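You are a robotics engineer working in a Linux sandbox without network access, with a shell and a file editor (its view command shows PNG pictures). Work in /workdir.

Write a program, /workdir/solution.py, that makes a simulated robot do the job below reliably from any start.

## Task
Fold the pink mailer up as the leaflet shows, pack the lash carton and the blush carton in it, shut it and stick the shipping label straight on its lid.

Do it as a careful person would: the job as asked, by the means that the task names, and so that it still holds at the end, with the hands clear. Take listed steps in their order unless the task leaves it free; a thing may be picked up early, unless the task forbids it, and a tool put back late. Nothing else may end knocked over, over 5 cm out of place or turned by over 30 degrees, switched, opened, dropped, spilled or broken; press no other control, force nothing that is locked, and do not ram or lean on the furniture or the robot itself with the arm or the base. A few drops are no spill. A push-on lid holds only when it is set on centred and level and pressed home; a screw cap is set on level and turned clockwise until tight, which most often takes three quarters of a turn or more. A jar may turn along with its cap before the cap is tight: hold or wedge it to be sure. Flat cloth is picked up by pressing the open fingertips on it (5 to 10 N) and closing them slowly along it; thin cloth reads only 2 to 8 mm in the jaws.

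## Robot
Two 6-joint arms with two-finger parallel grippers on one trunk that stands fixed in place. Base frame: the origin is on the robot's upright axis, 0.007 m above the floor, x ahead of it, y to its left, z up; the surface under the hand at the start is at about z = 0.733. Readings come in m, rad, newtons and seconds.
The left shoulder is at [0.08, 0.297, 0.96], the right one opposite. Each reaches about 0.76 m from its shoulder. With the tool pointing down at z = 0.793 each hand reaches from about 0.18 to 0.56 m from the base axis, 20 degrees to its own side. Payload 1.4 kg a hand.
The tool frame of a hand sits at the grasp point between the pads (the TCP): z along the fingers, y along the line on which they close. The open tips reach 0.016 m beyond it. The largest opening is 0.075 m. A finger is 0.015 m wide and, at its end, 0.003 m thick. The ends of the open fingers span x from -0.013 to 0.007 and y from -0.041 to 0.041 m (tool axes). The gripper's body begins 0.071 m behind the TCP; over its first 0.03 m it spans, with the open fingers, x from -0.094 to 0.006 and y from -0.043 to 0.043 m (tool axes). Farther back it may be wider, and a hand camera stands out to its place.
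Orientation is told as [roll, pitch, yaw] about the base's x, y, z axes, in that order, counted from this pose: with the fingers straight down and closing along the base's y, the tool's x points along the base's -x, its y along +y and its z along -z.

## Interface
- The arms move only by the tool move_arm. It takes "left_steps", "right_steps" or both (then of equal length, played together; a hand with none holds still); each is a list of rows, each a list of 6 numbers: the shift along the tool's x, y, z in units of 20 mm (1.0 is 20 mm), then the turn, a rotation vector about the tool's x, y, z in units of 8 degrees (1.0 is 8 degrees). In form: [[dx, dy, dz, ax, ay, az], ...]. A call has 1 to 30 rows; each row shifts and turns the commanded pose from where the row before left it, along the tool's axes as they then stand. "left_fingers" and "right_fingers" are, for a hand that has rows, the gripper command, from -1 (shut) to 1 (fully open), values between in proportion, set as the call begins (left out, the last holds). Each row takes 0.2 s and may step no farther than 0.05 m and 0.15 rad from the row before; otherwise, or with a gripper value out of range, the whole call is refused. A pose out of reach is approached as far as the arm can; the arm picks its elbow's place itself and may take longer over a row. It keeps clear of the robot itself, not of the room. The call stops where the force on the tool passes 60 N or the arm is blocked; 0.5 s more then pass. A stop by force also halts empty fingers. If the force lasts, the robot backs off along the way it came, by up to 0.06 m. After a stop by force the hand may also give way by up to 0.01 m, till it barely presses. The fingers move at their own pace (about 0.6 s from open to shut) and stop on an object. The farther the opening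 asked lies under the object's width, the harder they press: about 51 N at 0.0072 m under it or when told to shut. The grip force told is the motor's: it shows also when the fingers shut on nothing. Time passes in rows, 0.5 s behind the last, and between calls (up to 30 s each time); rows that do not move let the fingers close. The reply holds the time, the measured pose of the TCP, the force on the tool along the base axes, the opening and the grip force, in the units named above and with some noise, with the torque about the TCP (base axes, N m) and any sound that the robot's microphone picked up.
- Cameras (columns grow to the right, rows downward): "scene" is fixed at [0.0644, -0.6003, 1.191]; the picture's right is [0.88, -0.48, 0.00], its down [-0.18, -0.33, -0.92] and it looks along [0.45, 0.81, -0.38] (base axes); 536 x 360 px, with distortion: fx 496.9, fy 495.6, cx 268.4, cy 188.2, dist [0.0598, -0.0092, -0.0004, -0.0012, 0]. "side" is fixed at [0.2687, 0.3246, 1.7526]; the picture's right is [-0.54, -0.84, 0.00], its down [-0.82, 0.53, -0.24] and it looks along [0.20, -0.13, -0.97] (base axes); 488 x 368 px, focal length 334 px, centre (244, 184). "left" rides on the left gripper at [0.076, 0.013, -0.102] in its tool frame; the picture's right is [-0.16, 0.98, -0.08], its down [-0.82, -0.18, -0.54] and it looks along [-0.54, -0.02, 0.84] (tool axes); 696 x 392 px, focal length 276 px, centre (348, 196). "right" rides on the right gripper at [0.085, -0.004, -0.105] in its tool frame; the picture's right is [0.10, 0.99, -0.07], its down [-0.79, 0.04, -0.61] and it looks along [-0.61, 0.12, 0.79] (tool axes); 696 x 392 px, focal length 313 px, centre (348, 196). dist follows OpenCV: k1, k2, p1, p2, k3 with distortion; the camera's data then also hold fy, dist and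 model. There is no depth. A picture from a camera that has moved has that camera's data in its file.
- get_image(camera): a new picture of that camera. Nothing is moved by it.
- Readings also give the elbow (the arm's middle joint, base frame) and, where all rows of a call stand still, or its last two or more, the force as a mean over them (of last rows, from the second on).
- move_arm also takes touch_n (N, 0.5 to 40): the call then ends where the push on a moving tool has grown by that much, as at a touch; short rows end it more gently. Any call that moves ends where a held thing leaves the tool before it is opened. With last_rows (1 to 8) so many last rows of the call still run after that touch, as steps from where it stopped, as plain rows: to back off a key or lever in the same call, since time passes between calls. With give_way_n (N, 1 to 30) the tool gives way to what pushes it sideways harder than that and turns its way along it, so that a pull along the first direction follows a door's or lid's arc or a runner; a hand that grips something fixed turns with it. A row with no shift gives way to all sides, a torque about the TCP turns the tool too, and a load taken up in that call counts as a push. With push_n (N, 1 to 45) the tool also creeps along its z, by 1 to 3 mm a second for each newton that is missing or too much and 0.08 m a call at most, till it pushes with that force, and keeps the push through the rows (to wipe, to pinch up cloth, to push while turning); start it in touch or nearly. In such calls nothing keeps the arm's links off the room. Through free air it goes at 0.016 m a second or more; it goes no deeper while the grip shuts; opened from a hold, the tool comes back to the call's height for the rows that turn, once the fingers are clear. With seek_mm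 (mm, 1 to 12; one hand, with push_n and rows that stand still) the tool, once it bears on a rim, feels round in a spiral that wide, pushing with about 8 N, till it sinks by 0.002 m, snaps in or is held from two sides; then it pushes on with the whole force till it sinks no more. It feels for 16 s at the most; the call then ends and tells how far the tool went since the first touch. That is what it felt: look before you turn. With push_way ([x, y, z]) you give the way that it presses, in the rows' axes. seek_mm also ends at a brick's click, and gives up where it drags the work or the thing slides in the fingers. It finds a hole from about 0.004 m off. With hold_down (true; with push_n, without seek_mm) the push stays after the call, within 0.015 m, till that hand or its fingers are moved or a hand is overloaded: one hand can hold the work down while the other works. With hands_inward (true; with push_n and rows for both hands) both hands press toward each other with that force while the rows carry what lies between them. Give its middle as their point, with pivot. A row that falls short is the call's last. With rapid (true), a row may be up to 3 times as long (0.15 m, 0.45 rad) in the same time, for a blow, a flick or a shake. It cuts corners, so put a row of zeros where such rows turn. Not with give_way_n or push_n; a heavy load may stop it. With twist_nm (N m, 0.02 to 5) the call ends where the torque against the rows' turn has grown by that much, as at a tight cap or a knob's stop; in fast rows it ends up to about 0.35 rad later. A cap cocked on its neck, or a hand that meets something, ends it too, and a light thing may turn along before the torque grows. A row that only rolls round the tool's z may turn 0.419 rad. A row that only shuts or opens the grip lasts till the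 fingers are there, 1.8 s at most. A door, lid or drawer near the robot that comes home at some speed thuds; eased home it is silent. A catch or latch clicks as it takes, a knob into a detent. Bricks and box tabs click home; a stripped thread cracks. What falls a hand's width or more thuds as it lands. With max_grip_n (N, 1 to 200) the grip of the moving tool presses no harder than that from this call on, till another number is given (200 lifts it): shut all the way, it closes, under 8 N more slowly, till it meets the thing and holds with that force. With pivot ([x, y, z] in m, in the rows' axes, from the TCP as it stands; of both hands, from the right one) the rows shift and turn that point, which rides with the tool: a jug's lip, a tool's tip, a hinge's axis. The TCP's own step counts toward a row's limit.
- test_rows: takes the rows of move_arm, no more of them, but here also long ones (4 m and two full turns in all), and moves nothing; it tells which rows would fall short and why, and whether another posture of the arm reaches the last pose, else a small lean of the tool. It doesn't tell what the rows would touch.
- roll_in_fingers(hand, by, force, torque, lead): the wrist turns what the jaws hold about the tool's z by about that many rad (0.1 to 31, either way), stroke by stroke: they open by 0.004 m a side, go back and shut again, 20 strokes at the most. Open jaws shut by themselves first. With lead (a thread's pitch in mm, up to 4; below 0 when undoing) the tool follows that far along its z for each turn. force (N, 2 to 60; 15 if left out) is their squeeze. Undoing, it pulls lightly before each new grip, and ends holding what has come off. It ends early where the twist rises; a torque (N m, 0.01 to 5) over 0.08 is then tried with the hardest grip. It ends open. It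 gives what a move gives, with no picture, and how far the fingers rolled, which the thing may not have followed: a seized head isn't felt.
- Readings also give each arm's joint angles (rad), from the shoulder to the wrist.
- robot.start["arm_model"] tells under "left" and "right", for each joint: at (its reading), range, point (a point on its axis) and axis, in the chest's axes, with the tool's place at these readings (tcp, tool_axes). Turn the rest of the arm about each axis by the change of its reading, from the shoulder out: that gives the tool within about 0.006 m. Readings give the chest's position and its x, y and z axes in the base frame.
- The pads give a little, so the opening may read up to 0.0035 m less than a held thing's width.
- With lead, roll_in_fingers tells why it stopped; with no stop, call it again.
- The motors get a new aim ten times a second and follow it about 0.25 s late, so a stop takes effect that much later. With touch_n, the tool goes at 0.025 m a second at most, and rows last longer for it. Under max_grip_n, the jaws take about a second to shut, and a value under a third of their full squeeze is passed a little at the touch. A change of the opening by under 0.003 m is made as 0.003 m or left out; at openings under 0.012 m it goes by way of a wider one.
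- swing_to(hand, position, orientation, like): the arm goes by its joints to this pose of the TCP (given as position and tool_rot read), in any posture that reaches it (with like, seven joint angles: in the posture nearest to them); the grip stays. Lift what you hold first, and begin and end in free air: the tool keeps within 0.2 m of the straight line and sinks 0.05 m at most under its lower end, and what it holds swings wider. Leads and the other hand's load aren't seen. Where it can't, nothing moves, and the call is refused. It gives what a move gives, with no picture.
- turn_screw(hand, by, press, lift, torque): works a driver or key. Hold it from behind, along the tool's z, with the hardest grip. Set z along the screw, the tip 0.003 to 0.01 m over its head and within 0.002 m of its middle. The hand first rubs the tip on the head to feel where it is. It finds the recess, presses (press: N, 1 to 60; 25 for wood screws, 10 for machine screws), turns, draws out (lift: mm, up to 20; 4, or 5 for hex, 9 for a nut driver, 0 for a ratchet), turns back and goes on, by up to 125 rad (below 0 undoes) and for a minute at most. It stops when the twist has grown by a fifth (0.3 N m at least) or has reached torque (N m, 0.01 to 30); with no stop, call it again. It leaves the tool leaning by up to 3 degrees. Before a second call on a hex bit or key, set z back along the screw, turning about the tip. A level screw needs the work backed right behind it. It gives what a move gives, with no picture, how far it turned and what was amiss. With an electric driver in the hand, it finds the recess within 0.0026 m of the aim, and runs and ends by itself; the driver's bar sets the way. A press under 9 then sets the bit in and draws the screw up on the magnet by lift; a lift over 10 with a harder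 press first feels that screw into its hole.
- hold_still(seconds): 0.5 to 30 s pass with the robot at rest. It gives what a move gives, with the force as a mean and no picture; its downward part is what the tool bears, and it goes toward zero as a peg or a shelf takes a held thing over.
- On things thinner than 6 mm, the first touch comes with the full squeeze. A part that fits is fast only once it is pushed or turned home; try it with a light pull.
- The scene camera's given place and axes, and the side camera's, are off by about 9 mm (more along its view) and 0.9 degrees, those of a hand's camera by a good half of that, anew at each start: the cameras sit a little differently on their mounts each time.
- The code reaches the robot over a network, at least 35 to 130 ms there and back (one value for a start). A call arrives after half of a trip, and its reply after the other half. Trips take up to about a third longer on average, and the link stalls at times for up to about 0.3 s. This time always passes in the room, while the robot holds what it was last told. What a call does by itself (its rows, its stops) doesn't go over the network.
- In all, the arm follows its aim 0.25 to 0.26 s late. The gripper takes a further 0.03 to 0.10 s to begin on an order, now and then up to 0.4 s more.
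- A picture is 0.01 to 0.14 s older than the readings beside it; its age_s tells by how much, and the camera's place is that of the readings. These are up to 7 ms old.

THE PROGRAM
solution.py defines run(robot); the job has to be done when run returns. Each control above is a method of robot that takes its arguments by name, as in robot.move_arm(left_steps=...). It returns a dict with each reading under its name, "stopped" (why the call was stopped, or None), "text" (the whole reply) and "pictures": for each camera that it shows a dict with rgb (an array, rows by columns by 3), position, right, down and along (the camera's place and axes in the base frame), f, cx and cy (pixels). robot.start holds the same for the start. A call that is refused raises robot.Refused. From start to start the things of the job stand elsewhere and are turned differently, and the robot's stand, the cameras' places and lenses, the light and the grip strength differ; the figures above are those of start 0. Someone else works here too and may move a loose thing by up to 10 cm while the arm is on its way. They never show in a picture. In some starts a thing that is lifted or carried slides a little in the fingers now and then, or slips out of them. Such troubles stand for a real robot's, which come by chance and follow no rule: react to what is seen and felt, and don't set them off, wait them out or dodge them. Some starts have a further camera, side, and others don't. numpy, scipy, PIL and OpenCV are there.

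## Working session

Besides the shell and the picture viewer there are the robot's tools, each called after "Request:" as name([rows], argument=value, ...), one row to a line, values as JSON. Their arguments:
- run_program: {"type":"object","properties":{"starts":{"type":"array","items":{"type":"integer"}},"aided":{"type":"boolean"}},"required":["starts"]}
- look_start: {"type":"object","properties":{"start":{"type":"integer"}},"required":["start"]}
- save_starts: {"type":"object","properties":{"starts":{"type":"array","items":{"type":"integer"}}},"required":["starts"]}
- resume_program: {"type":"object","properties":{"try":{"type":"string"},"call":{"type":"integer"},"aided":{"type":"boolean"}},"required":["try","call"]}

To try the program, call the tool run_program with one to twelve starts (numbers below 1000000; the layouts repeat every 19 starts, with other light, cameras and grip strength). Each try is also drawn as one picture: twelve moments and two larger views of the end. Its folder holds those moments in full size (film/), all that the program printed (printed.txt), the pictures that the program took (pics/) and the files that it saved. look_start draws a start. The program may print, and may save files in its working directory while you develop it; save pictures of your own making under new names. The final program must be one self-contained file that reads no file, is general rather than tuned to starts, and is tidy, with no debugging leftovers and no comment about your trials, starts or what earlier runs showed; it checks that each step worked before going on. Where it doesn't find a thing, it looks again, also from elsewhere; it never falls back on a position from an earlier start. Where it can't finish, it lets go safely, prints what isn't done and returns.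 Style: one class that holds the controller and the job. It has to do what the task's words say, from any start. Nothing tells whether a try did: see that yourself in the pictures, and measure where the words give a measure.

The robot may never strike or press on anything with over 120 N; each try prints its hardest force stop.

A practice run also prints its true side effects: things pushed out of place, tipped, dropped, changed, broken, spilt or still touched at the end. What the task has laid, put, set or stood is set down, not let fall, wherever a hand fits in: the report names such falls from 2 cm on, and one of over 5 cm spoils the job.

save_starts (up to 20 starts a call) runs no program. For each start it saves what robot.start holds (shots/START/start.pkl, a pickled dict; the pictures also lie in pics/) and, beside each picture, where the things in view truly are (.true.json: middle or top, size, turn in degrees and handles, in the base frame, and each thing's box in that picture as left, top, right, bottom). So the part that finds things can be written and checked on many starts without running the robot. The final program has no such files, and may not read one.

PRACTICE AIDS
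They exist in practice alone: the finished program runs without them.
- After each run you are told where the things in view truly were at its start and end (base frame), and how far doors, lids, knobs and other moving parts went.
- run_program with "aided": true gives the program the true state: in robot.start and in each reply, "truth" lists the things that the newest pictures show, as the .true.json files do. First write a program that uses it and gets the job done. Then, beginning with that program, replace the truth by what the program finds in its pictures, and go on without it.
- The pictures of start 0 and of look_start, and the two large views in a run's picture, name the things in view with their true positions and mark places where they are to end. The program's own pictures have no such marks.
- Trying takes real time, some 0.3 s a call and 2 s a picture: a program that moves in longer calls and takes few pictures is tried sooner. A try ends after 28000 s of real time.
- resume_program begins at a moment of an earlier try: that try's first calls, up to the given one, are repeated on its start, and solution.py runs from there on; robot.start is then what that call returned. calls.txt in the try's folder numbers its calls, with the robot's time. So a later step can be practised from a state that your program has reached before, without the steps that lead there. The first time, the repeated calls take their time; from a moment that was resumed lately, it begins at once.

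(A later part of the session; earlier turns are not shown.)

Request:
run_program(starts=[96,97,98,101,103,107,112,113], aided=true)

```text
start 96: the program ran to its end; ended at 38 s after 39 calls; force stops 0; side effects: none; picture: runs/086_start96/film.png
truly, at the start (base frame, m): pink mailer middle [0.48, -0.071, 0.751], turned 98.0 degrees; lash carton middle [0.362, 0.16, 0.759], turned -79.0 degrees; pink mailer inside top [0.476, -0.072, 0.753], turned 98.0 degrees; blush carton middle [0.524, 0.339, 0.758], turned 86.0 degrees; shipping label middle [0.455, -0.429, 0.825], turned -96.0 degrees; pink mailer lid middle [0.307, -0.094, 0.751], turned to -0.0 degrees (shut 90.0, open 0.0); pink mailer left lid wing middle [0.321, -0.204, 0.751], turned to 0.0 degrees (shut 90.0, open 0.0); pink mailer tuck flap middle [0.225, -0.105, 0.751], turned to -0.0 degrees (shut 90.0, open 0.0); pink mailer back wall middle [0.393, -0.083, 0.751], turned to -0.0 degrees (shut 90.0, open 0.0); pink mailer left back ear middle [0.41, -0.202, 0.751], turned to 0.0 degrees (shut 90.0, open 0.0); pink mailer right lid wing middle [0.292, 0.015, 0.751], turned to 0.0 degrees (shut 90.0, open 0.0); pink mailer right back ear middle [0.378, 0.036, 0.751], turned to 0.0 degrees (shut 90.0, open 0.0); pink mailer left outer wall middle [0.497, -0.2, 0.751], turned to -0.0 degrees (shut 90.0, open 0.0); pink mailer left wall top middle [0.502, -0.235, 0.751], turned to 0.0 degrees (shut 90.0, open 0.0); pink mailer right wall top middle [0.458, 0.092, 0.751], turned to 0.0 degrees (shut 90.0, open 0.0); pink mailer right inner wall middle [0.453, 0.126, 0.751], turned to 0.0 degrees (shut 90.0, open 0.0)
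truly, at the end (base frame, m): pink mailer middle [0.48, -0.071, 0.751], turned 98.0 degrees; lash carton middle [0.336, 0.227, 0.759], turned -78.0 degrees; pink mailer inside top [0.476, -0.072, 0.753], turned 98.0 degrees; blush carton middle [0.524, 0.339, 0.758], turned 86.0 degrees; shipping label middle [0.455, -0.429, 0.825], turned -96.0 degrees; label feeder middle [0.496, -0.433, 0.787], turned -96.0 degrees; pink mailer left inner wall middle [0.507, -0.268, 0.751], turned to 0.0 degrees (shut 90.0, open 0.0); pink mailer right inner wall middle [0.453, 0.126, 0.751], turned to 0.0 degrees (shut 90.0, open 0.0); pink mailer left wall top middle [0.502, -0.235, 0.751], turned to 0.0 degrees (shut 90.0, open 0.0); pink mailer right wall top middle [0.458, 0.092, 0.751], turned to 0.0 degrees (shut 90.0, open 0.0); pink mailer left back ear middle [0.41, -0.202, 0.751], turned to 0.0 degrees (shut 90.0, open 0.0); pink mailer left outer wall middle [0.497, -0.2, 0.751], turned to -0.0 degrees (shut 90.0, open 0.0); pink mailer right front ear middle [0.55, 0.059, 0.751], turned to -0.0 degrees (shut 90.0, open 0.0); pink mailer right outer wall middle [0.463, 0.058, 0.751], turned to -0.0 degrees (shut 90.0, open 0.0); pink mailer left lid wing middle [0.321, -0.204, 0.751], turned to 0.0 degrees (shut 90.0, open 0.0); pink mailer left front ear middle [0.582, -0.178, 0.751], turned to -0.0 degrees (shut 90.0, open 0.0)
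truly, parts that move: pink mailer lid turns from 90 (shut) to 0 (open) degrees: -0 at the start, -0 to -0 on the way, -0 at the end; pink mailer left lid wing turns from 90 (shut) to 0 (open) degrees: 0 at the start, 0 to 0 on the way, 0 at the end; pink mailer tuck flap turns from 90 (shut) to 0 (open) degrees: -0 at the start, -0 to -0 on the way, -0 at the end; pink mailer back wall turns from 90 (shut) to 0 (open) degrees: -0 at the start, -0 to -0 on the way, -0 at the end; pink mailer left back ear turns from 90 (shut) to 0 (open) degrees: 0 at the start, 0 to 0 on the way, 0 at the end; pink mailer right lid wing turns from 90 (shut) to 0 (open) degrees: 0 at the start, 0 to 0 on the way, 0 at the end; pink mailer right back ear turns from 90 (shut) to 0 (open) degrees: 0 at the start, 0 to 0 on the way, 0 at the end; pink mailer left outer wall turns from 90 (shut) to 0 (open) degrees: -0 at the start, -0 to -0 on the way, -0 at the end

start 97: the program ran to its end; ended at 33 s after 39 calls; force stops 0; side effects: none; picture: runs/086_start97/film.png
truly, at the start (base frame, m): pink mailer middle [0.403, 0.031, 0.736], turned -145.0 degrees; lash carton middle [0.534, 0.415, 0.743], turned 149.0 degrees; pink mailer inside top [0.405, 0.028, 0.737], turned -145.0 degrees; blush carton middle [0.425, 0.345, 0.744], turned 123.0 degrees; shipping label middle [0.435, -0.27, 0.81], turned -135.0 degrees; pink mailer right wall top middle [0.268, -0.064, 0.736], turned to 0.0 degrees (shut 90.0, open 0.0); pink mailer right inner wall middle [0.24, -0.084, 0.736], turned to 0.0 degrees (shut 90.0, open 0.0); pink mailer right outer wall middle [0.296, -0.044, 0.736], turned to -0.0 degrees (shut 90.0, open 0.0); pink mailer right front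 ear middle [0.255, 0.033, 0.736], turned to -0.0 degrees (shut 90.0, open 0.0); pink mailer right back ear middle [0.355, -0.109, 0.736], turned to 0.0 degrees (shut 90.0, open 0.0); pink mailer front wall middle [0.352, 0.103, 0.736], turned to 0.0 degrees (shut 90.0, open 0.0); pink mailer left front ear middle [0.451, 0.171, 0.736], turned to -0.0 degrees (shut 90.0, open 0.0); pink mailer right lid wing middle [0.413, -0.176, 0.736], turned to 0.0 degrees (shut 90.0, open 0.0); pink mailer back wall middle [0.454, -0.041, 0.736], turned to -0.0 degrees (shut 90.0, open 0.0); pink mailer lid middle [0.503, -0.112, 0.736], turned to -0.0 degrees (shut 90.0, open 0.0); pink mailer left outer wall middle [0.509, 0.106, 0.736], turned to -0.0 degrees (shut 90.0, open 0.0)
truly, at the end (base frame, m): pink mailer middle [0.403, 0.031, 0.736], turned -145.0 degrees; lash carton middle [0.534, 0.415, 0.743], turned 149.0 degrees; pink mailer inside top [0.405, 0.028, 0.737], turned -145.0 degrees; blush carton middle [0.425, 0.345, 0.744], turned 123.0 degrees; shipping label middle [0.435, -0.27, 0.81], turned -135.0 degrees; label feeder middle [0.463, -0.299, 0.772], turned -135.0 degrees; pink mailer right lid wing middle [0.413, -0.176, 0.736], turned to 0.0 degrees (shut 90.0, open 0.0); pink mailer left front ear middle [0.451, 0.171, 0.736], turned to -0.0 degrees (shut 90.0, open 0.0); pink mailer tuck flap middle [0.551, -0.18, 0.736], turned to -0.0 degrees (shut 90.0, open 0.0); pink mailer lid middle [0.503, -0.112, 0.736], turned to -0.0 degrees (shut 90.0, open 0.0); pink mailer right back ear middle [0.355, -0.109, 0.736], turned to 0.0 degrees (shut 90.0, open 0.0); pink mailer left inner wall middle [0.566, 0.145, 0.736], turned to 0.0 degrees (shut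 90.0, open 0.0); pink mailer left wall top middle [0.538, 0.126, 0.736], turned to 0.0 degrees (shut 90.0, open 0.0); pink mailer front wall middle [0.352, 0.103, 0.736], turned to 0.0 degrees (shut 90.0, open 0.0); pink mailer left outer wall middle [0.509, 0.106, 0.736], turned to -0.0 degrees (shut 90.0, open 0.0); pink mailer back wall middle [0.454, -0.041, 0.736], turned to -0.0 degrees (shut 90.0, open 0.0)
truly, parts that move: pink mailer right wall top turns from 90 (shut) to 0 (open) degrees: 0 at the start, 0 to 0 on the way, 0 at the end; pink mailer right inner wall turns from 90 (shut) to 0 (open) degrees: 0 at the start, 0 to 0 on the way, 0 at the end; pink mailer right outer wall turns from 90 (shut) to 0 (open) degrees: -0 at the start, -0 to -0 on the way, -0 at the end; pink mailer right front ear turns from 90 (shut) to 0 (open) degrees: -0 at the start, -0 to -0 on the way, -0 at the end; pink mailer right back ear turns from 90 (shut) to 0 (open) degrees: 0 at the start, 0 to 0 on the way, 0 at the end; pink mailer front wall turns from 90 (shut) to 0 (open) degrees: 0 at the start, 0 to 0 on the way, 0 at the end; pink mailer left front ear turns from 90 (shut) to 0 (open) degrees: -0 at the start, -0 to -0 on the way, -0 at the end; pink mailer right lid wing turns from 90 (shut) to 0 (open) degrees: 0 at the start, 0 to 0 on the way, 0 at the end

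start 98: the program ran to its end; ended at 34 s after 39 calls; force stops 0; side effects: none; picture: runs/086_start98/film.png
truly, at the start (base frame, m): pink mailer middle [0.447, 0.091, 0.732], turned -61.0 degrees; lash carton middle [0.367, 0.349, 0.739], turned -21.0 degrees; pink mailer inside top [0.45, 0.093, 0.733], turned -61.0 degrees; blush carton middle [0.655, 0.348, 0.739], turned 36.0 degrees; shipping label middle [0.482, -0.341, 0.805], turned -98.0 degrees; pink mailer front wall middle [0.37, 0.049, 0.732], turned to 0.0 degrees (shut 90.0, open 0.0); pink mailer right front ear middle [0.428, -0.055, 0.732], turned to -0.0 degrees (shut 90.0, open 0.0); pink mailer left front ear middle [0.313, 0.155, 0.732], turned to -0.0 degrees (shut 90.0, open 0.0); pink mailer left wall top middle [0.368, 0.236, 0.732], turned to 0.0 degrees (shut 90.0, open 0.0); pink mailer left inner wall middle [0.352, 0.266, 0.732], turned to 0.0 degrees (shut 90.0, open 0.0); pink mailer left outer wall middle [0.385, 0.206, 0.732], turned to -0.0 degrees (shut 90.0, open 0.0); pink mailer right outer wall middle [0.509, -0.023, 0.732], turned to -0.0 degrees (shut 90.0, open 0.0); pink mailer right wall top middle [0.526, -0.053, 0.732], turned to 0.0 degrees (shut 90.0, open 0.0); pink mailer right inner wall middle [0.542, -0.083, 0.732], turned to 0.0 degrees (shut 90.0, open 0.0); pink mailer left back ear middle [0.466, 0.238, 0.732], turned to 0.0 degrees (shut 90.0, open 0.0); pink mailer back wall middle [0.524, 0.134, 0.732], turned to -0.0 degrees (shut 90.0, open 0.0)
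truly, at the end (base frame, m): pink mailer middle [0.447, 0.091, 0.732], turned -61.0 degrees; lash carton middle [0.367, 0.349, 0.739], turned -21.0 degrees; pink mailer inside top [0.45, 0.093, 0.733], turned -61.0 degrees; blush carton middle [0.655, 0.348, 0.739], turned 36.0 degrees; shipping label middle [0.482, -0.341, 0.805], turned -98.0 degrees; label feeder middle [0.522, -0.346, 0.768], turned -98.0 degrees; pink mailer left lid wing middle [0.548, 0.272, 0.732], turned to 0.0 degrees (shut 90.0, open 0.0); pink mailer tuck flap middle [0.673, 0.214, 0.732], turned to -0.0 degrees (shut 90.0, open 0.0); pink mailer lid middle [0.6, 0.175, 0.732], turned to -0.0 degrees (shut 90.0, open 0.0); wax strip box middle [0.854, 0.42, 0.806], turned -139.0 degrees; pink mailer left back ear middle [0.466, 0.238, 0.732], turned to 0.0 degrees (shut 90.0, open 0.0); pink mailer back wall middle [0.524, 0.134, 0.732], turned to -0.0 degrees (shut 90.0, open 0.0); hair net box middle [0.816, 0.572, 0.753], turned -72.0 degrees; pink mailer right lid wing middle [0.653, 0.078, 0.732], turned to 0.0 degrees (shut 90.0, open 0.0); pink mailer right inner wall middle [0.542, -0.083, 0.732], turned to 0.0 degrees (shut 90.0, open 0.0); pink mailer left outer wall middle [0.385, 0.206, 0.732], turned to -0.0 degrees (shut 90.0, open 0.0)
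truly, parts that move: pink mailer front wall turns from 90 (shut) to 0 (open) degrees: 0 at the start, 0 to 0 on the way, 0 at the end; pink mailer right front ear turns from 90 (shut) to 0 (open) degrees: -0 at the start, -0 to -0 on the way, -0 at the end; pink mailer left front ear turns from 90 (shut) to 0 (open) degrees: -0 at the start, -0 to -0 on the way, -0 at the end; pink mailer left wall top turns from 90 (shut) to 0 (open) degrees: 0 at the start, 0 to 0 on the way, 0 at the end; pink mailer left inner wall turns from 90 (shut) to 0 (open) degrees: 0 at the start, 0 to 0 on the way, 0 at the end; pink mailer left outer wall turns from 90 (shut) to 0 (open) degrees: -0 at the start, -0 to -0 on the way, -0 at the end; pink mailer right outer wall turns from 90 (shut) to 0 (open) degrees: -0 at the start, -0 to -0 on the way, -0 at the end; pink mailer right wall top turns from 90 (shut) to 0 (open) degrees: 0 at the start, 0 to 0 on the way, 0 at the end

start 101: the program ran to its end; ended at 35 s after 39 calls; force stops 0; side effects: none; picture: runs/086_start101/film.png
truly, at the start (base frame, m): pink mailer middle [0.543, -0.074, 0.745], turned 85.0 degrees; lash carton middle [0.442, 0.169, 0.751], turned 150.0 degrees; pink mailer inside top [0.539, -0.074, 0.746], turned 85.0 degrees; blush carton middle [0.713, 0.104, 0.752], turned -174.0 degrees; shipping label middle [0.279, -0.461, 0.818], turned -108.0 degrees; pink mailer left lid wing middle [0.359, -0.17, 0.745], turned to 0.0 degrees (shut 90.0, open 0.0); pink mailer left back ear middle [0.446, -0.187, 0.745], turned to 0.0 degrees (shut 90.0, open 0.0); pink mailer lid middle [0.369, -0.06, 0.745], turned to -0.0 degrees (shut 90.0, open 0.0); pink mailer tuck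 flap middle [0.286, -0.053, 0.745], turned to -0.0 degrees (shut 90.0, open 0.0); pink mailer back wall middle [0.455, -0.067, 0.745], turned to -0.0 degrees (shut 90.0, open 0.0); pink mailer left outer wall middle [0.532, -0.204, 0.745], turned to -0.0 degrees (shut 90.0, open 0.0); pink mailer left wall top middle [0.529, -0.239, 0.745], turned to 0.0 degrees (shut 90.0, open 0.0); pink mailer left inner wall middle [0.526, -0.273, 0.745], turned to 0.0 degrees (shut 90.0, open 0.0); pink mailer right lid wing middle [0.378, 0.05, 0.745], turned to 0.0 degrees (shut 90.0, open 0.0); pink mailer right back ear middle [0.467, 0.052, 0.745], turned to 0.0 degrees (shut 90.0, open 0.0); label feeder middle [0.317, -0.473, 0.781], turned -108.0 degrees
truly, at the end (base frame, m): pink mailer middle [0.543, -0.074, 0.745], turned 85.0 degrees; lash carton middle [0.442, 0.169, 0.751], turned 150.0 degrees; pink mailer inside top [0.539, -0.074, 0.746], turned 85.0 degrees; blush carton middle [0.713, 0.104, 0.752], turned -174.0 degrees; shipping label middle [0.279, -0.461, 0.818], turned -108.0 degrees; pink mailer right front ear middle [0.639, 0.038, 0.745], turned to -0.0 degrees (shut 90.0, open 0.0); label feeder middle [0.317, -0.473, 0.781], turned -108.0 degrees; pink mailer right inner wall middle [0.559, 0.124, 0.745], turned to 0.0 degrees (shut 90.0, open 0.0); pink mailer right wall top middle [0.557, 0.09, 0.745], turned to 0.0 degrees (shut 90.0, open 0.0); pink mailer right outer wall middle [0.554, 0.055, 0.745], turned to -0.0 degrees (shut 90.0, open 0.0); pink mailer front wall middle [0.63, -0.082, 0.745], turned to 0.0 degrees (shut 90.0, open 0.0); wax strip box middle [0.935, 0.142, 0.819], turned -128.0 degrees; pink mailer right back ear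 middle [0.467, 0.052, 0.745], turned to 0.0 degrees (shut 90.0, open 0.0); mailer leaflet middle [0.826, -0.167, 0.876], turned -104.0 degrees; hair net box middle [0.975, 0.267, 0.781], turned -168.0 degrees; pink mailer back wall middle [0.455, -0.067, 0.745], turned to -0.0 degrees (shut 90.0, open 0.0)
truly, parts that move: pink mailer left lid wing turns from 90 (shut) to 0 (open) degrees: 0 at the start, 0 to 0 on the way, 0 at the end; pink mailer left back ear turns from 90 (shut) to 0 (open) degrees: 0 at the start, 0 to 0 on the way, 0 at the end; pink mailer lid turns from 90 (shut) to 0 (open) degrees: -0 at the start, -0 to -0 on the way, -0 at the end; pink mailer tuck flap turns from 90 (shut) to 0 (open) degrees: -0 at the start, -0 to -0 on the way, -0 at the end; pink mailer back wall turns from 90 (shut) to 0 (open) degrees: -0 at the start, -0 to -0 on the way, -0 at the end; pink mailer left outer wall turns from 90 (shut) to 0 (open) degrees: -0 at the start, -0 to -0 on the way, -0 at the end; pink mailer left wall top turns from 90 (shut) to 0 (open) degrees: 0 at the start, 0 to 0 on the way, 0 at the end; pink mailer left inner wall turns from 90 (shut) to 0 (open) degrees: 0 at the start, 0 to 0 on the way, 0 at the end

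start 103: the program ran to its end; ended at 32 s after 39 calls; force stops 0; side effects: none; picture: runs/086_start103/film.png
truly, at the start (base frame, m): pink mailer middle [0.439, 0.029, 0.739], turned -67.0 degrees; lash carton middle [0.352, 0.321, 0.745], turned -5.0 degrees; pink mailer inside top [0.443, 0.03, 0.74], turned -67.0 degrees; blush carton middle [0.463, 0.28, 0.747], turned 39.0 degrees; shipping label middle [0.562, -0.421, 0.812], turned -58.0 degrees; pink mailer left inner wall middle [0.361, 0.212, 0.739], turned to 0.0 degrees (shut 90.0, open 0.0); pink mailer left wall top middle [0.374, 0.181, 0.739], turned to 0.0 degrees (shut 90.0, open 0.0); pink mailer left outer wall middle [0.388, 0.148, 0.739], turned to -0.0 degrees (shut 90.0, open 0.0); pink mailer left front ear middle [0.312, 0.105, 0.739], turned to -0.0 degrees (shut 90.0, open 0.0); pink mailer left back ear middle [0.472, 0.173, 0.739], turned to 0.0 degrees (shut 90.0, open 0.0); pink mailer front wall middle [0.359, -0.006, 0.739], turned to 0.0 degrees (shut 90.0, open 0.0); pink mailer right front ear middle [0.407, -0.115, 0.739], turned to -0.0 degrees (shut 90.0, open 0.0); pink mailer left lid wing middle [0.557, 0.199, 0.739], turned to 0.0 degrees (shut 90.0, open 0.0); pink mailer back wall middle [0.52, 0.064, 0.739], turned to -0.0 degrees (shut 90.0, open 0.0); pink mailer right outer wall middle [0.49, -0.091, 0.739], turned to -0.0 degrees (shut 90.0, open 0.0); pink mailer lid middle [0.6, 0.097, 0.739], turned to -0.0 degrees (shut 90.0, open 0.0)
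truly, at the end (base frame, m): pink mailer middle [0.439, 0.029, 0.739], turned -67.0 degrees; lash carton middle [0.405, 0.375, 0.745], turned -4.0 degrees; pink mailer inside top [0.443, 0.03, 0.74], turned -67.0 degrees; blush carton middle [0.463, 0.28, 0.747], turned 39.0 degrees; shipping label middle [0.562, -0.421, 0.812], turned -58.0 degrees; label feeder middle [0.596, -0.399, 0.775], turned -58.0 degrees; pink mailer left back ear middle [0.472, 0.173, 0.739], turned to 0.0 degrees (shut 90.0, open 0.0); pink mailer left lid wing middle [0.557, 0.199, 0.739], turned to 0.0 degrees (shut 90.0, open 0.0); pink mailer left inner wall middle [0.361, 0.212, 0.739], turned to 0.0 degrees (shut 90.0, open 0.0); pink mailer left wall top middle [0.374, 0.181, 0.739], turned to 0.0 degrees (shut 90.0, open 0.0); pink mailer left outer wall middle [0.388, 0.148, 0.739], turned to -0.0 degrees (shut 90.0, open 0.0); pink mailer back wall middle [0.52, 0.064, 0.739], turned to -0.0 degrees (shut 90.0, open 0.0); pink mailer lid middle [0.6, 0.097, 0.739], turned to -0.0 degrees (shut 90.0, open 0.0); pink mailer left front ear middle [0.312, 0.105, 0.739], turned to -0.0 degrees (shut 90.0, open 0.0); pink mailer tuck flap middle [0.676, 0.13, 0.739], turned to -0.0 degrees (shut 90.0, open 0.0); pink mailer right inner wall middle [0.517, -0.154, 0.739], turned to 0.0 degrees (shut 90.0, open 0.0)
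truly, parts that move: pink mailer left inner wall turns from 90 (shut) to 0 (open) degrees: 0 at the start, 0 to 0 on the way, 0 at the end; pink mailer left wall top turns from 90 (shut) to 0 (open) degrees: 0 at the start, 0 to 0 on the way, 0 at the end; pink mailer left outer wall turns from 90 (shut) to 0 (open) degrees: -0 at the start, -0 to -0 on the way, -0 at the end; pink mailer left front ear turns from 90 (shut) to 0 (open) degrees: -0 at the start, -0 to -0 on the way, -0 at the end; pink mailer left back ear turns from 90 (shut) to 0 (open) degrees: 0 at the start, 0 to 0 on the way, 0 at the end; pink mailer front wall turns from 90 (shut) to 0 (open) degrees: 0 at the start, 0 to 0 on the way, 0 at the end; pink mailer right front ear turns from 90 (shut) to 0 (open) degrees: -0 at the start, -0 to -0 on the way, -0 at the end; pink mailer left lid wing turns from 90 (shut) to 0 (open) degrees: 0 at the start, 0 to 0 on the way, 0 at the end

start 107: the program ran to its end; ended at 37 s after 39 calls; force stops 0; side effects: none; picture: runs/086_start107/film.png
truly, at the start (base frame, m): pink mailer middle [0.431, -0.052, 0.739], turned -104.0 degrees; lash carton middle [0.59, 0.329, 0.746], turned -130.0 degrees; pink mailer inside top [0.435, -0.053, 0.741], turned -104.0 degrees; blush carton middle [0.572, 0.235, 0.747], turned -6.0 degrees; shipping label middle [0.515, -0.459, 0.813], turned -136.0 degrees; pink mailer right outer wall middle [0.4, -0.178, 0.739], turned to -0.0 degrees (shut 90.0, open 0.0); pink mailer right front ear middle [0.318, -0.147, 0.739], turned to -0.0 degrees (shut 90.0, open 0.0); pink mailer right wall top middle [0.391, -0.212, 0.739], turned to 0.0 degrees (shut 90.0, open 0.0); pink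 mailer right inner wall middle [0.383, -0.245, 0.739], turned to 0.0 degrees (shut 90.0, open 0.0); pink mailer right back ear middle [0.486, -0.19, 0.739], turned to 0.0 degrees (shut 90.0, open 0.0); pink mailer front wall middle [0.346, -0.031, 0.739], turned to 0.0 degrees (shut 90.0, open 0.0); pink mailer back wall middle [0.517, -0.074, 0.739], turned to -0.0 degrees (shut 90.0, open 0.0); pink mailer right lid wing middle [0.574, -0.202, 0.739], turned to 0.0 degrees (shut 90.0, open 0.0); pink mailer left front ear middle [0.377, 0.085, 0.739], turned to -0.0 degrees (shut 90.0, open 0.0); pink mailer lid middle [0.601, -0.095, 0.739], turned to -0.0 degrees (shut 90.0, open 0.0); pink mailer left outer wall middle [0.463, 0.074, 0.739], turned to -0.0 degrees (shut 90.0, open 0.0)
truly, at the end (base frame, m): pink mailer middle [0.431, -0.052, 0.739], turned -104.0 degrees; lash carton middle [0.59, 0.329, 0.746], turned -130.0 degrees; pink mailer inside top [0.435, -0.053, 0.741], turned -104.0 degrees; blush carton middle [0.572, 0.235, 0.747], turned -6.0 degrees; shipping label middle [0.515, -0.459, 0.813], turned -136.0 degrees; label feeder middle [0.544, -0.488, 0.775], turned -136.0 degrees; pink mailer left inner wall middle [0.48, 0.141, 0.739], turned to 0.0 degrees (shut 90.0, open 0.0); pink mailer left wall top middle [0.472, 0.108, 0.739], turned to 0.0 degrees (shut 90.0, open 0.0); pink mailer left back ear middle [0.545, 0.043, 0.739], turned to 0.0 degrees (shut 90.0, open 0.0); pink mailer left outer wall middle [0.463, 0.074, 0.739], turned to -0.0 degrees (shut 90.0, open 0.0); pink mailer left lid wing middle [0.628, 0.012, 0.739], turned to 0.0 degrees (shut 90.0, open 0.0); pink mailer left front ear middle [0.377, 0.085, 0.739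], turned to -0.0 degrees (shut 90.0, open 0.0); pink mailer right inner wall middle [0.383, -0.245, 0.739], turned to 0.0 degrees (shut 90.0, open 0.0); pink mailer right lid wing middle [0.574, -0.202, 0.739], turned to 0.0 degrees (shut 90.0, open 0.0); pink mailer right back ear middle [0.486, -0.19, 0.739], turned to 0.0 degrees (shut 90.0, open 0.0); pink mailer right wall top middle [0.391, -0.212, 0.739], turned to 0.0 degrees (shut 90.0, open 0.0)
truly, parts that move: pink mailer right outer wall turns from 90 (shut) to 0 (open) degrees: -0 at the start, -0 to -0 on the way, -0 at the end; pink mailer right front ear turns from 90 (shut) to 0 (open) degrees: -0 at the start, -0 to -0 on the way, -0 at the end; pink mailer right wall top turns from 90 (shut) to 0 (open) degrees: 0 at the start, 0 to 0 on the way, 0 at the end; pink mailer right inner wall turns from 90 (shut) to 0 (open) degrees: 0 at the start, 0 to 0 on the way, 0 at the end; pink mailer right back ear turns from 90 (shut) to 0 (open) degrees: 0 at the start, 0 to 0 on the way, 0 at the end; pink mailer front wall turns from 90 (shut) to 0 (open) degrees: 0 at the start, 0 to 0 on the way, 0 at the end; pink mailer back wall turns from 90 (shut) to 0 (open) degrees: -0 at the start, -0 to -0 on the way, -0 at the end; pink mailer right lid wing turns from 90 (shut) to 0 (open) degrees: 0 at the start, 0 to 0 on the way, 0 at the end

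start 112: the program ran to its end; ended at 33 s after 39 calls; force stops 0; side effects: none; picture: runs/086_start112/film.png
truly, at the start (base frame, m): pink mailer middle [0.446, 0.031, 0.745], turned -128.0 degrees; lash carton middle [0.711, 0.212, 0.752], turned 154.0 degrees; pink mailer inside top [0.449, 0.029, 0.746], turned -128.0 degrees; blush carton middle [0.557, 0.375, 0.752], turned -151.0 degrees; shipping label middle [0.576, -0.304, 0.818], turned -112.0 degrees; pink mailer right inner wall middle [0.323, -0.126, 0.745], turned to 0.0 degrees (shut 90.0, open 0.0); pink mailer right wall top middle [0.344, -0.099, 0.745], turned to 0.0 degrees (shut 90.0, open 0.0); pink mailer right outer wall middle [0.366, -0.071, 0.745], turned to -0.0 degrees (shut 90.0, open 0.0); pink mailer right front ear middle [0.304, -0.01, 0.745], turned to -0.0 degrees (shut 90.0, open 0.0); pink mailer left front ear middle [0.451, 0.179, 0.745], turned to -0.0 degrees (shut 90.0, open 0.0); pink mailer right back ear middle [0.44, -0.117, 0.745], turned to 0.0 degrees (shut 90.0, open 0.0); pink mailer front wall middle [0.377, 0.085, 0.745], turned to 0.0 degrees (shut 90.0, open 0.0); pink mailer right lid wing middle [0.516, -0.163, 0.745], turned to 0.0 degrees (shut 90.0, open 0.0); pink mailer left outer wall middle [0.526, 0.134, 0.745], turned to -0.0 degrees (shut 90.0, open 0.0); pink mailer left wall top middle [0.547, 0.161, 0.745], turned to 0.0 degrees (shut 90.0, open 0.0); pink mailer back wall middle [0.515, -0.023, 0.745], turned to -0.0 degrees (shut 90.0, open 0.0)
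truly, at the end (base frame, m): pink mailer middle [0.446, 0.031, 0.745], turned -128.0 degrees; lash carton middle [0.711, 0.212, 0.752], turned 154.0 degrees; pink mailer inside top [0.449, 0.029, 0.746], turned -128.0 degrees; blush carton middle [0.557, 0.375, 0.752], turned -151.0 degrees; shipping label middle [0.576, -0.304, 0.818], turned -112.0 degrees; label feeder middle [0.613, -0.319, 0.781], turned -112.0 degrees; pink mailer left inner wall middle [0.568, 0.188, 0.745], turned to 0.0 degrees (shut 90.0, open 0.0); pink mailer right lid wing middle [0.516, -0.163, 0.745], turned to 0.0 degrees (shut 90.0, open 0.0); pink mailer left wall top middle [0.547, 0.161, 0.745], turned to 0.0 degrees (shut 90.0, open 0.0); pink mailer left front ear middle [0.451, 0.179, 0.745], turned to -0.0 degrees (shut 90.0, open 0.0); pink mailer left outer wall middle [0.526, 0.134, 0.745], turned to -0.0 degrees (shut 90.0, open 0.0); pink mailer tuck flap middle [0.649, -0.127, 0.745], turned to -0.0 degrees (shut 90.0, open 0.0); pink mailer right back ear middle [0.44, -0.117, 0.745], turned to 0.0 degrees (shut 90.0, open 0.0); pink mailer lid middle [0.583, -0.076, 0.745], turned to -0.0 degrees (shut 90.0, open 0.0); pink mailer left back ear middle [0.588, 0.072, 0.745], turned to 0.0 degrees (shut 90.0, open 0.0); pink mailer back wall middle [0.515, -0.023, 0.745], turned to -0.0 degrees (shut 90.0, open 0.0)
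truly, parts that move: pink mailer right inner wall turns from 90 (shut) to 0 (open) degrees: 0 at the start, 0 to 0 on the way, 0 at the end; pink mailer right wall top turns from 90 (shut) to 0 (open) degrees: 0 at the start, 0 to 0 on the way, 0 at the end; pink mailer right outer wall turns from 90 (shut) to 0 (open) degrees: -0 at the start, -0 to -0 on the way, -0 at the end; pink mailer right front ear turns from 90 (shut) to 0 (open) degrees: -0 at the start, -0 to -0 on the way, -0 at the end; pink mailer left front ear turns from 90 (shut) to 0 (open) degrees: -0 at the start, -0 to -0 on the way, -0 at the end; pink mailer right back ear turns from 90 (shut) to 0 (open) degrees: 0 at the start, 0 to 0 on the way, 0 at the end; pink mailer front wall turns from 90 (shut) to 0 (open) degrees: 0 at the start, 0 to 0 on the way, 0 at the end; pink mailer right lid wing turns from 90 (shut) to 0 (open) degrees: 0 at the start, 0 to 0 on the way, 0 at the end

start 113: the program ran to its end; ended at 58 s after 60 calls; force stops 0; side effects: none; picture: runs/086_start113/film.png
truly, at the start (base frame, m): pink mailer middle [0.401, -0.124, 0.732], turned -99.0 degrees; lash carton middle [0.479, 0.153, 0.739], turned 37.0 degrees; pink mailer inside top [0.405, -0.125, 0.733], turned -99.0 degrees; blush carton middle [0.557, 0.27, 0.74], turned -18.0 degrees; shipping label middle [0.446, -0.536, 0.805], turned -91.0 degrees; pink mailer right front ear middle [0.296, -0.229, 0.732], turned to -0.0 degrees (shut 90.0, open 0.0); pink mailer right outer wall middle [0.38, -0.252, 0.732], turned to -0.0 degrees (shut 90.0, open 0.0); pink mailer right wall top middle [0.375, -0.287, 0.732], turned to 0.0 degrees (shut 90.0, open 0.0); pink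 mailer right inner wall middle [0.369, -0.321, 0.732], turned to 0.0 degrees (shut 90.0, open 0.0); pink mailer front wall middle [0.314, -0.11, 0.732], turned to 0.0 degrees (shut 90.0, open 0.0); pink mailer right back ear middle [0.467, -0.256, 0.732], turned to 0.0 degrees (shut 90.0, open 0.0); pink mailer back wall middle [0.488, -0.138, 0.732], turned to -0.0 degrees (shut 90.0, open 0.0); pink mailer left front ear middle [0.334, 0.008, 0.732], turned to -0.0 degrees (shut 90.0, open 0.0); pink mailer right lid wing middle [0.556, -0.26, 0.732], turned to 0.0 degrees (shut 90.0, open 0.0); pink mailer left outer wall middle [0.421, 0.004, 0.732], turned to -0.0 degrees (shut 90.0, open 0.0); pink mailer lid middle [0.573, -0.151, 0.732], turned to -0.0 degrees (shut 90.0, open 0.0)
truly, at the end (base frame, m): pink mailer middle [0.401, -0.124, 0.732], turned -99.0 degrees; lash carton middle [0.479, 0.153, 0.739], turned 37.0 degrees; pink mailer inside top [0.405, -0.125, 0.733], turned -99.0 degrees; blush carton middle [0.557, 0.27, 0.74], turned -18.0 degrees; shipping label middle [0.446, -0.536, 0.805], turned -91.0 degrees; label feeder middle [0.487, -0.537, 0.768], turned -91.0 degrees; pink mailer left inner wall middle [0.432, 0.073, 0.732], turned to 0.0 degrees (shut 90.0, open 0.0); pink mailer right inner wall middle [0.369, -0.321, 0.732], turned to 0.0 degrees (shut 90.0, open 0.0); pink mailer left wall top middle [0.427, 0.039, 0.732], turned to 0.0 degrees (shut 90.0, open 0.0); pink mailer right wall top middle [0.375, -0.287, 0.732], turned to 0.0 degrees (shut 90.0, open 0.0); pink mailer left back ear middle [0.505, -0.019, 0.732], turned to 0.0 degrees (shut 90.0, open 0.0); pink mailer left outer wall middle [0.421, 0.004, 0.732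], turned to -0.0 degrees (shut 90.0, open 0.0); pink mailer right back ear middle [0.467, -0.256, 0.732], turned to 0.0 degrees (shut 90.0, open 0.0); pink mailer left lid wing middle [0.591, -0.043, 0.732], turned to 0.0 degrees (shut 90.0, open 0.0); pink mailer right outer wall middle [0.38, -0.252, 0.732], turned to -0.0 degrees (shut 90.0, open 0.0); pink mailer right lid wing middle [0.556, -0.26, 0.732], turned to 0.0 degrees (shut 90.0, open 0.0)
truly, parts that move: pink mailer right front ear turns from 90 (shut) to 0 (open) degrees: -0 at the start, -0 to -0 on the way, -0 at the end; pink mailer right outer wall turns from 90 (shut) to 0 (open) degrees: -0 at the start, -0 to -0 on the way, -0 at the end; pink mailer right wall top turns from 90 (shut) to 0 (open) degrees: 0 at the start, 0 to 0 on the way, 0 at the end; pink mailer right inner wall turns from 90 (shut) to 0 (open) degrees: 0 at the start, 0 to 0 on the way, 0 at the end; pink mailer front wall turns from 90 (shut) to 0 (open) degrees: 0 at the start, 0 to 0 on the way, 0 at the end; pink mailer right back ear turns from 90 (shut) to 0 (open) degrees: 0 at the start, 0 to 0 on the way, 0 at the end; pink mailer back wall turns from 90 (shut) to 0 (open) degrees: -0 at the start, -0 to -0 on the way, -0 at the end; pink mailer left front ear turns from 90 (shut) to 0 (open) degrees: -0 at the start, -0 to -0 on the way, -0 at the end
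```

```bash
cd /workdir && ./last.sh | grep -v -e '== state' -e 'round box\[[-0-9 ]*\] -\?[01] $'
```

```text
## runs/086_start101
[7, 7] 26.10838727823319 [11.1 -0.8 -3.9]
lash (18, np.float64(-21.150000000000002)) 25.0
blush (48, np.float64(8.0)) -32.535976422256
## runs/086_start103
[7, 7] 26.213743770626504 [ 1.9 -3.2 -1.8]
lash (18, np.float64(-18.400000000000002)) 23.542716439499998
blush (18, np.float64(8.0)) 25.0
## runs/086_start107
[6, 7] 22.809947973699337 [ 5.  -3.3 -2.1]
lash (18, np.float64(-20.05)) 22.31940421297668
blush (18, np.float64(8.0)) 25.0
## runs/086_start112
[7, 7] 22.30289189509334 [-9.2 -2.5 -1.8]
lash (42, np.float64(-19.500000000000004)) 13.0
blush (18, np.float64(8.0)) 25.0
## runs/086_start113
[9, 9] 28.100140978815745 [13.8 -4.4 -3.5]
lash (18, np.float64(-18.400000000000002)) 25.0
blush (18, np.float64(8.0)) 25.0
## runs/086_start96
[5, 7] 24.527635558615536 [-1.5 -3.  -1.4]
lash (18, np.float64(-18.950000000000003)) 25.0
blush (18, np.float64(8.0)) 25.0
## runs/086_start97
[6, 7] 21.21093787802227 [ 3.4  1.4 -2.5]
lash (18, np.float64(-17.85)) 25.0
blush (18, np.float64(8.0)) 25.0
## runs/086_start98
[7, 7] 21.0269113950387 [-3.6  0.7 -2.1]
lash (18, np.float64(-20.05)) 25.0
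blush (36, np.float64(8.0)) 13.561799948887941
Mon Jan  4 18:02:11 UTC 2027
```

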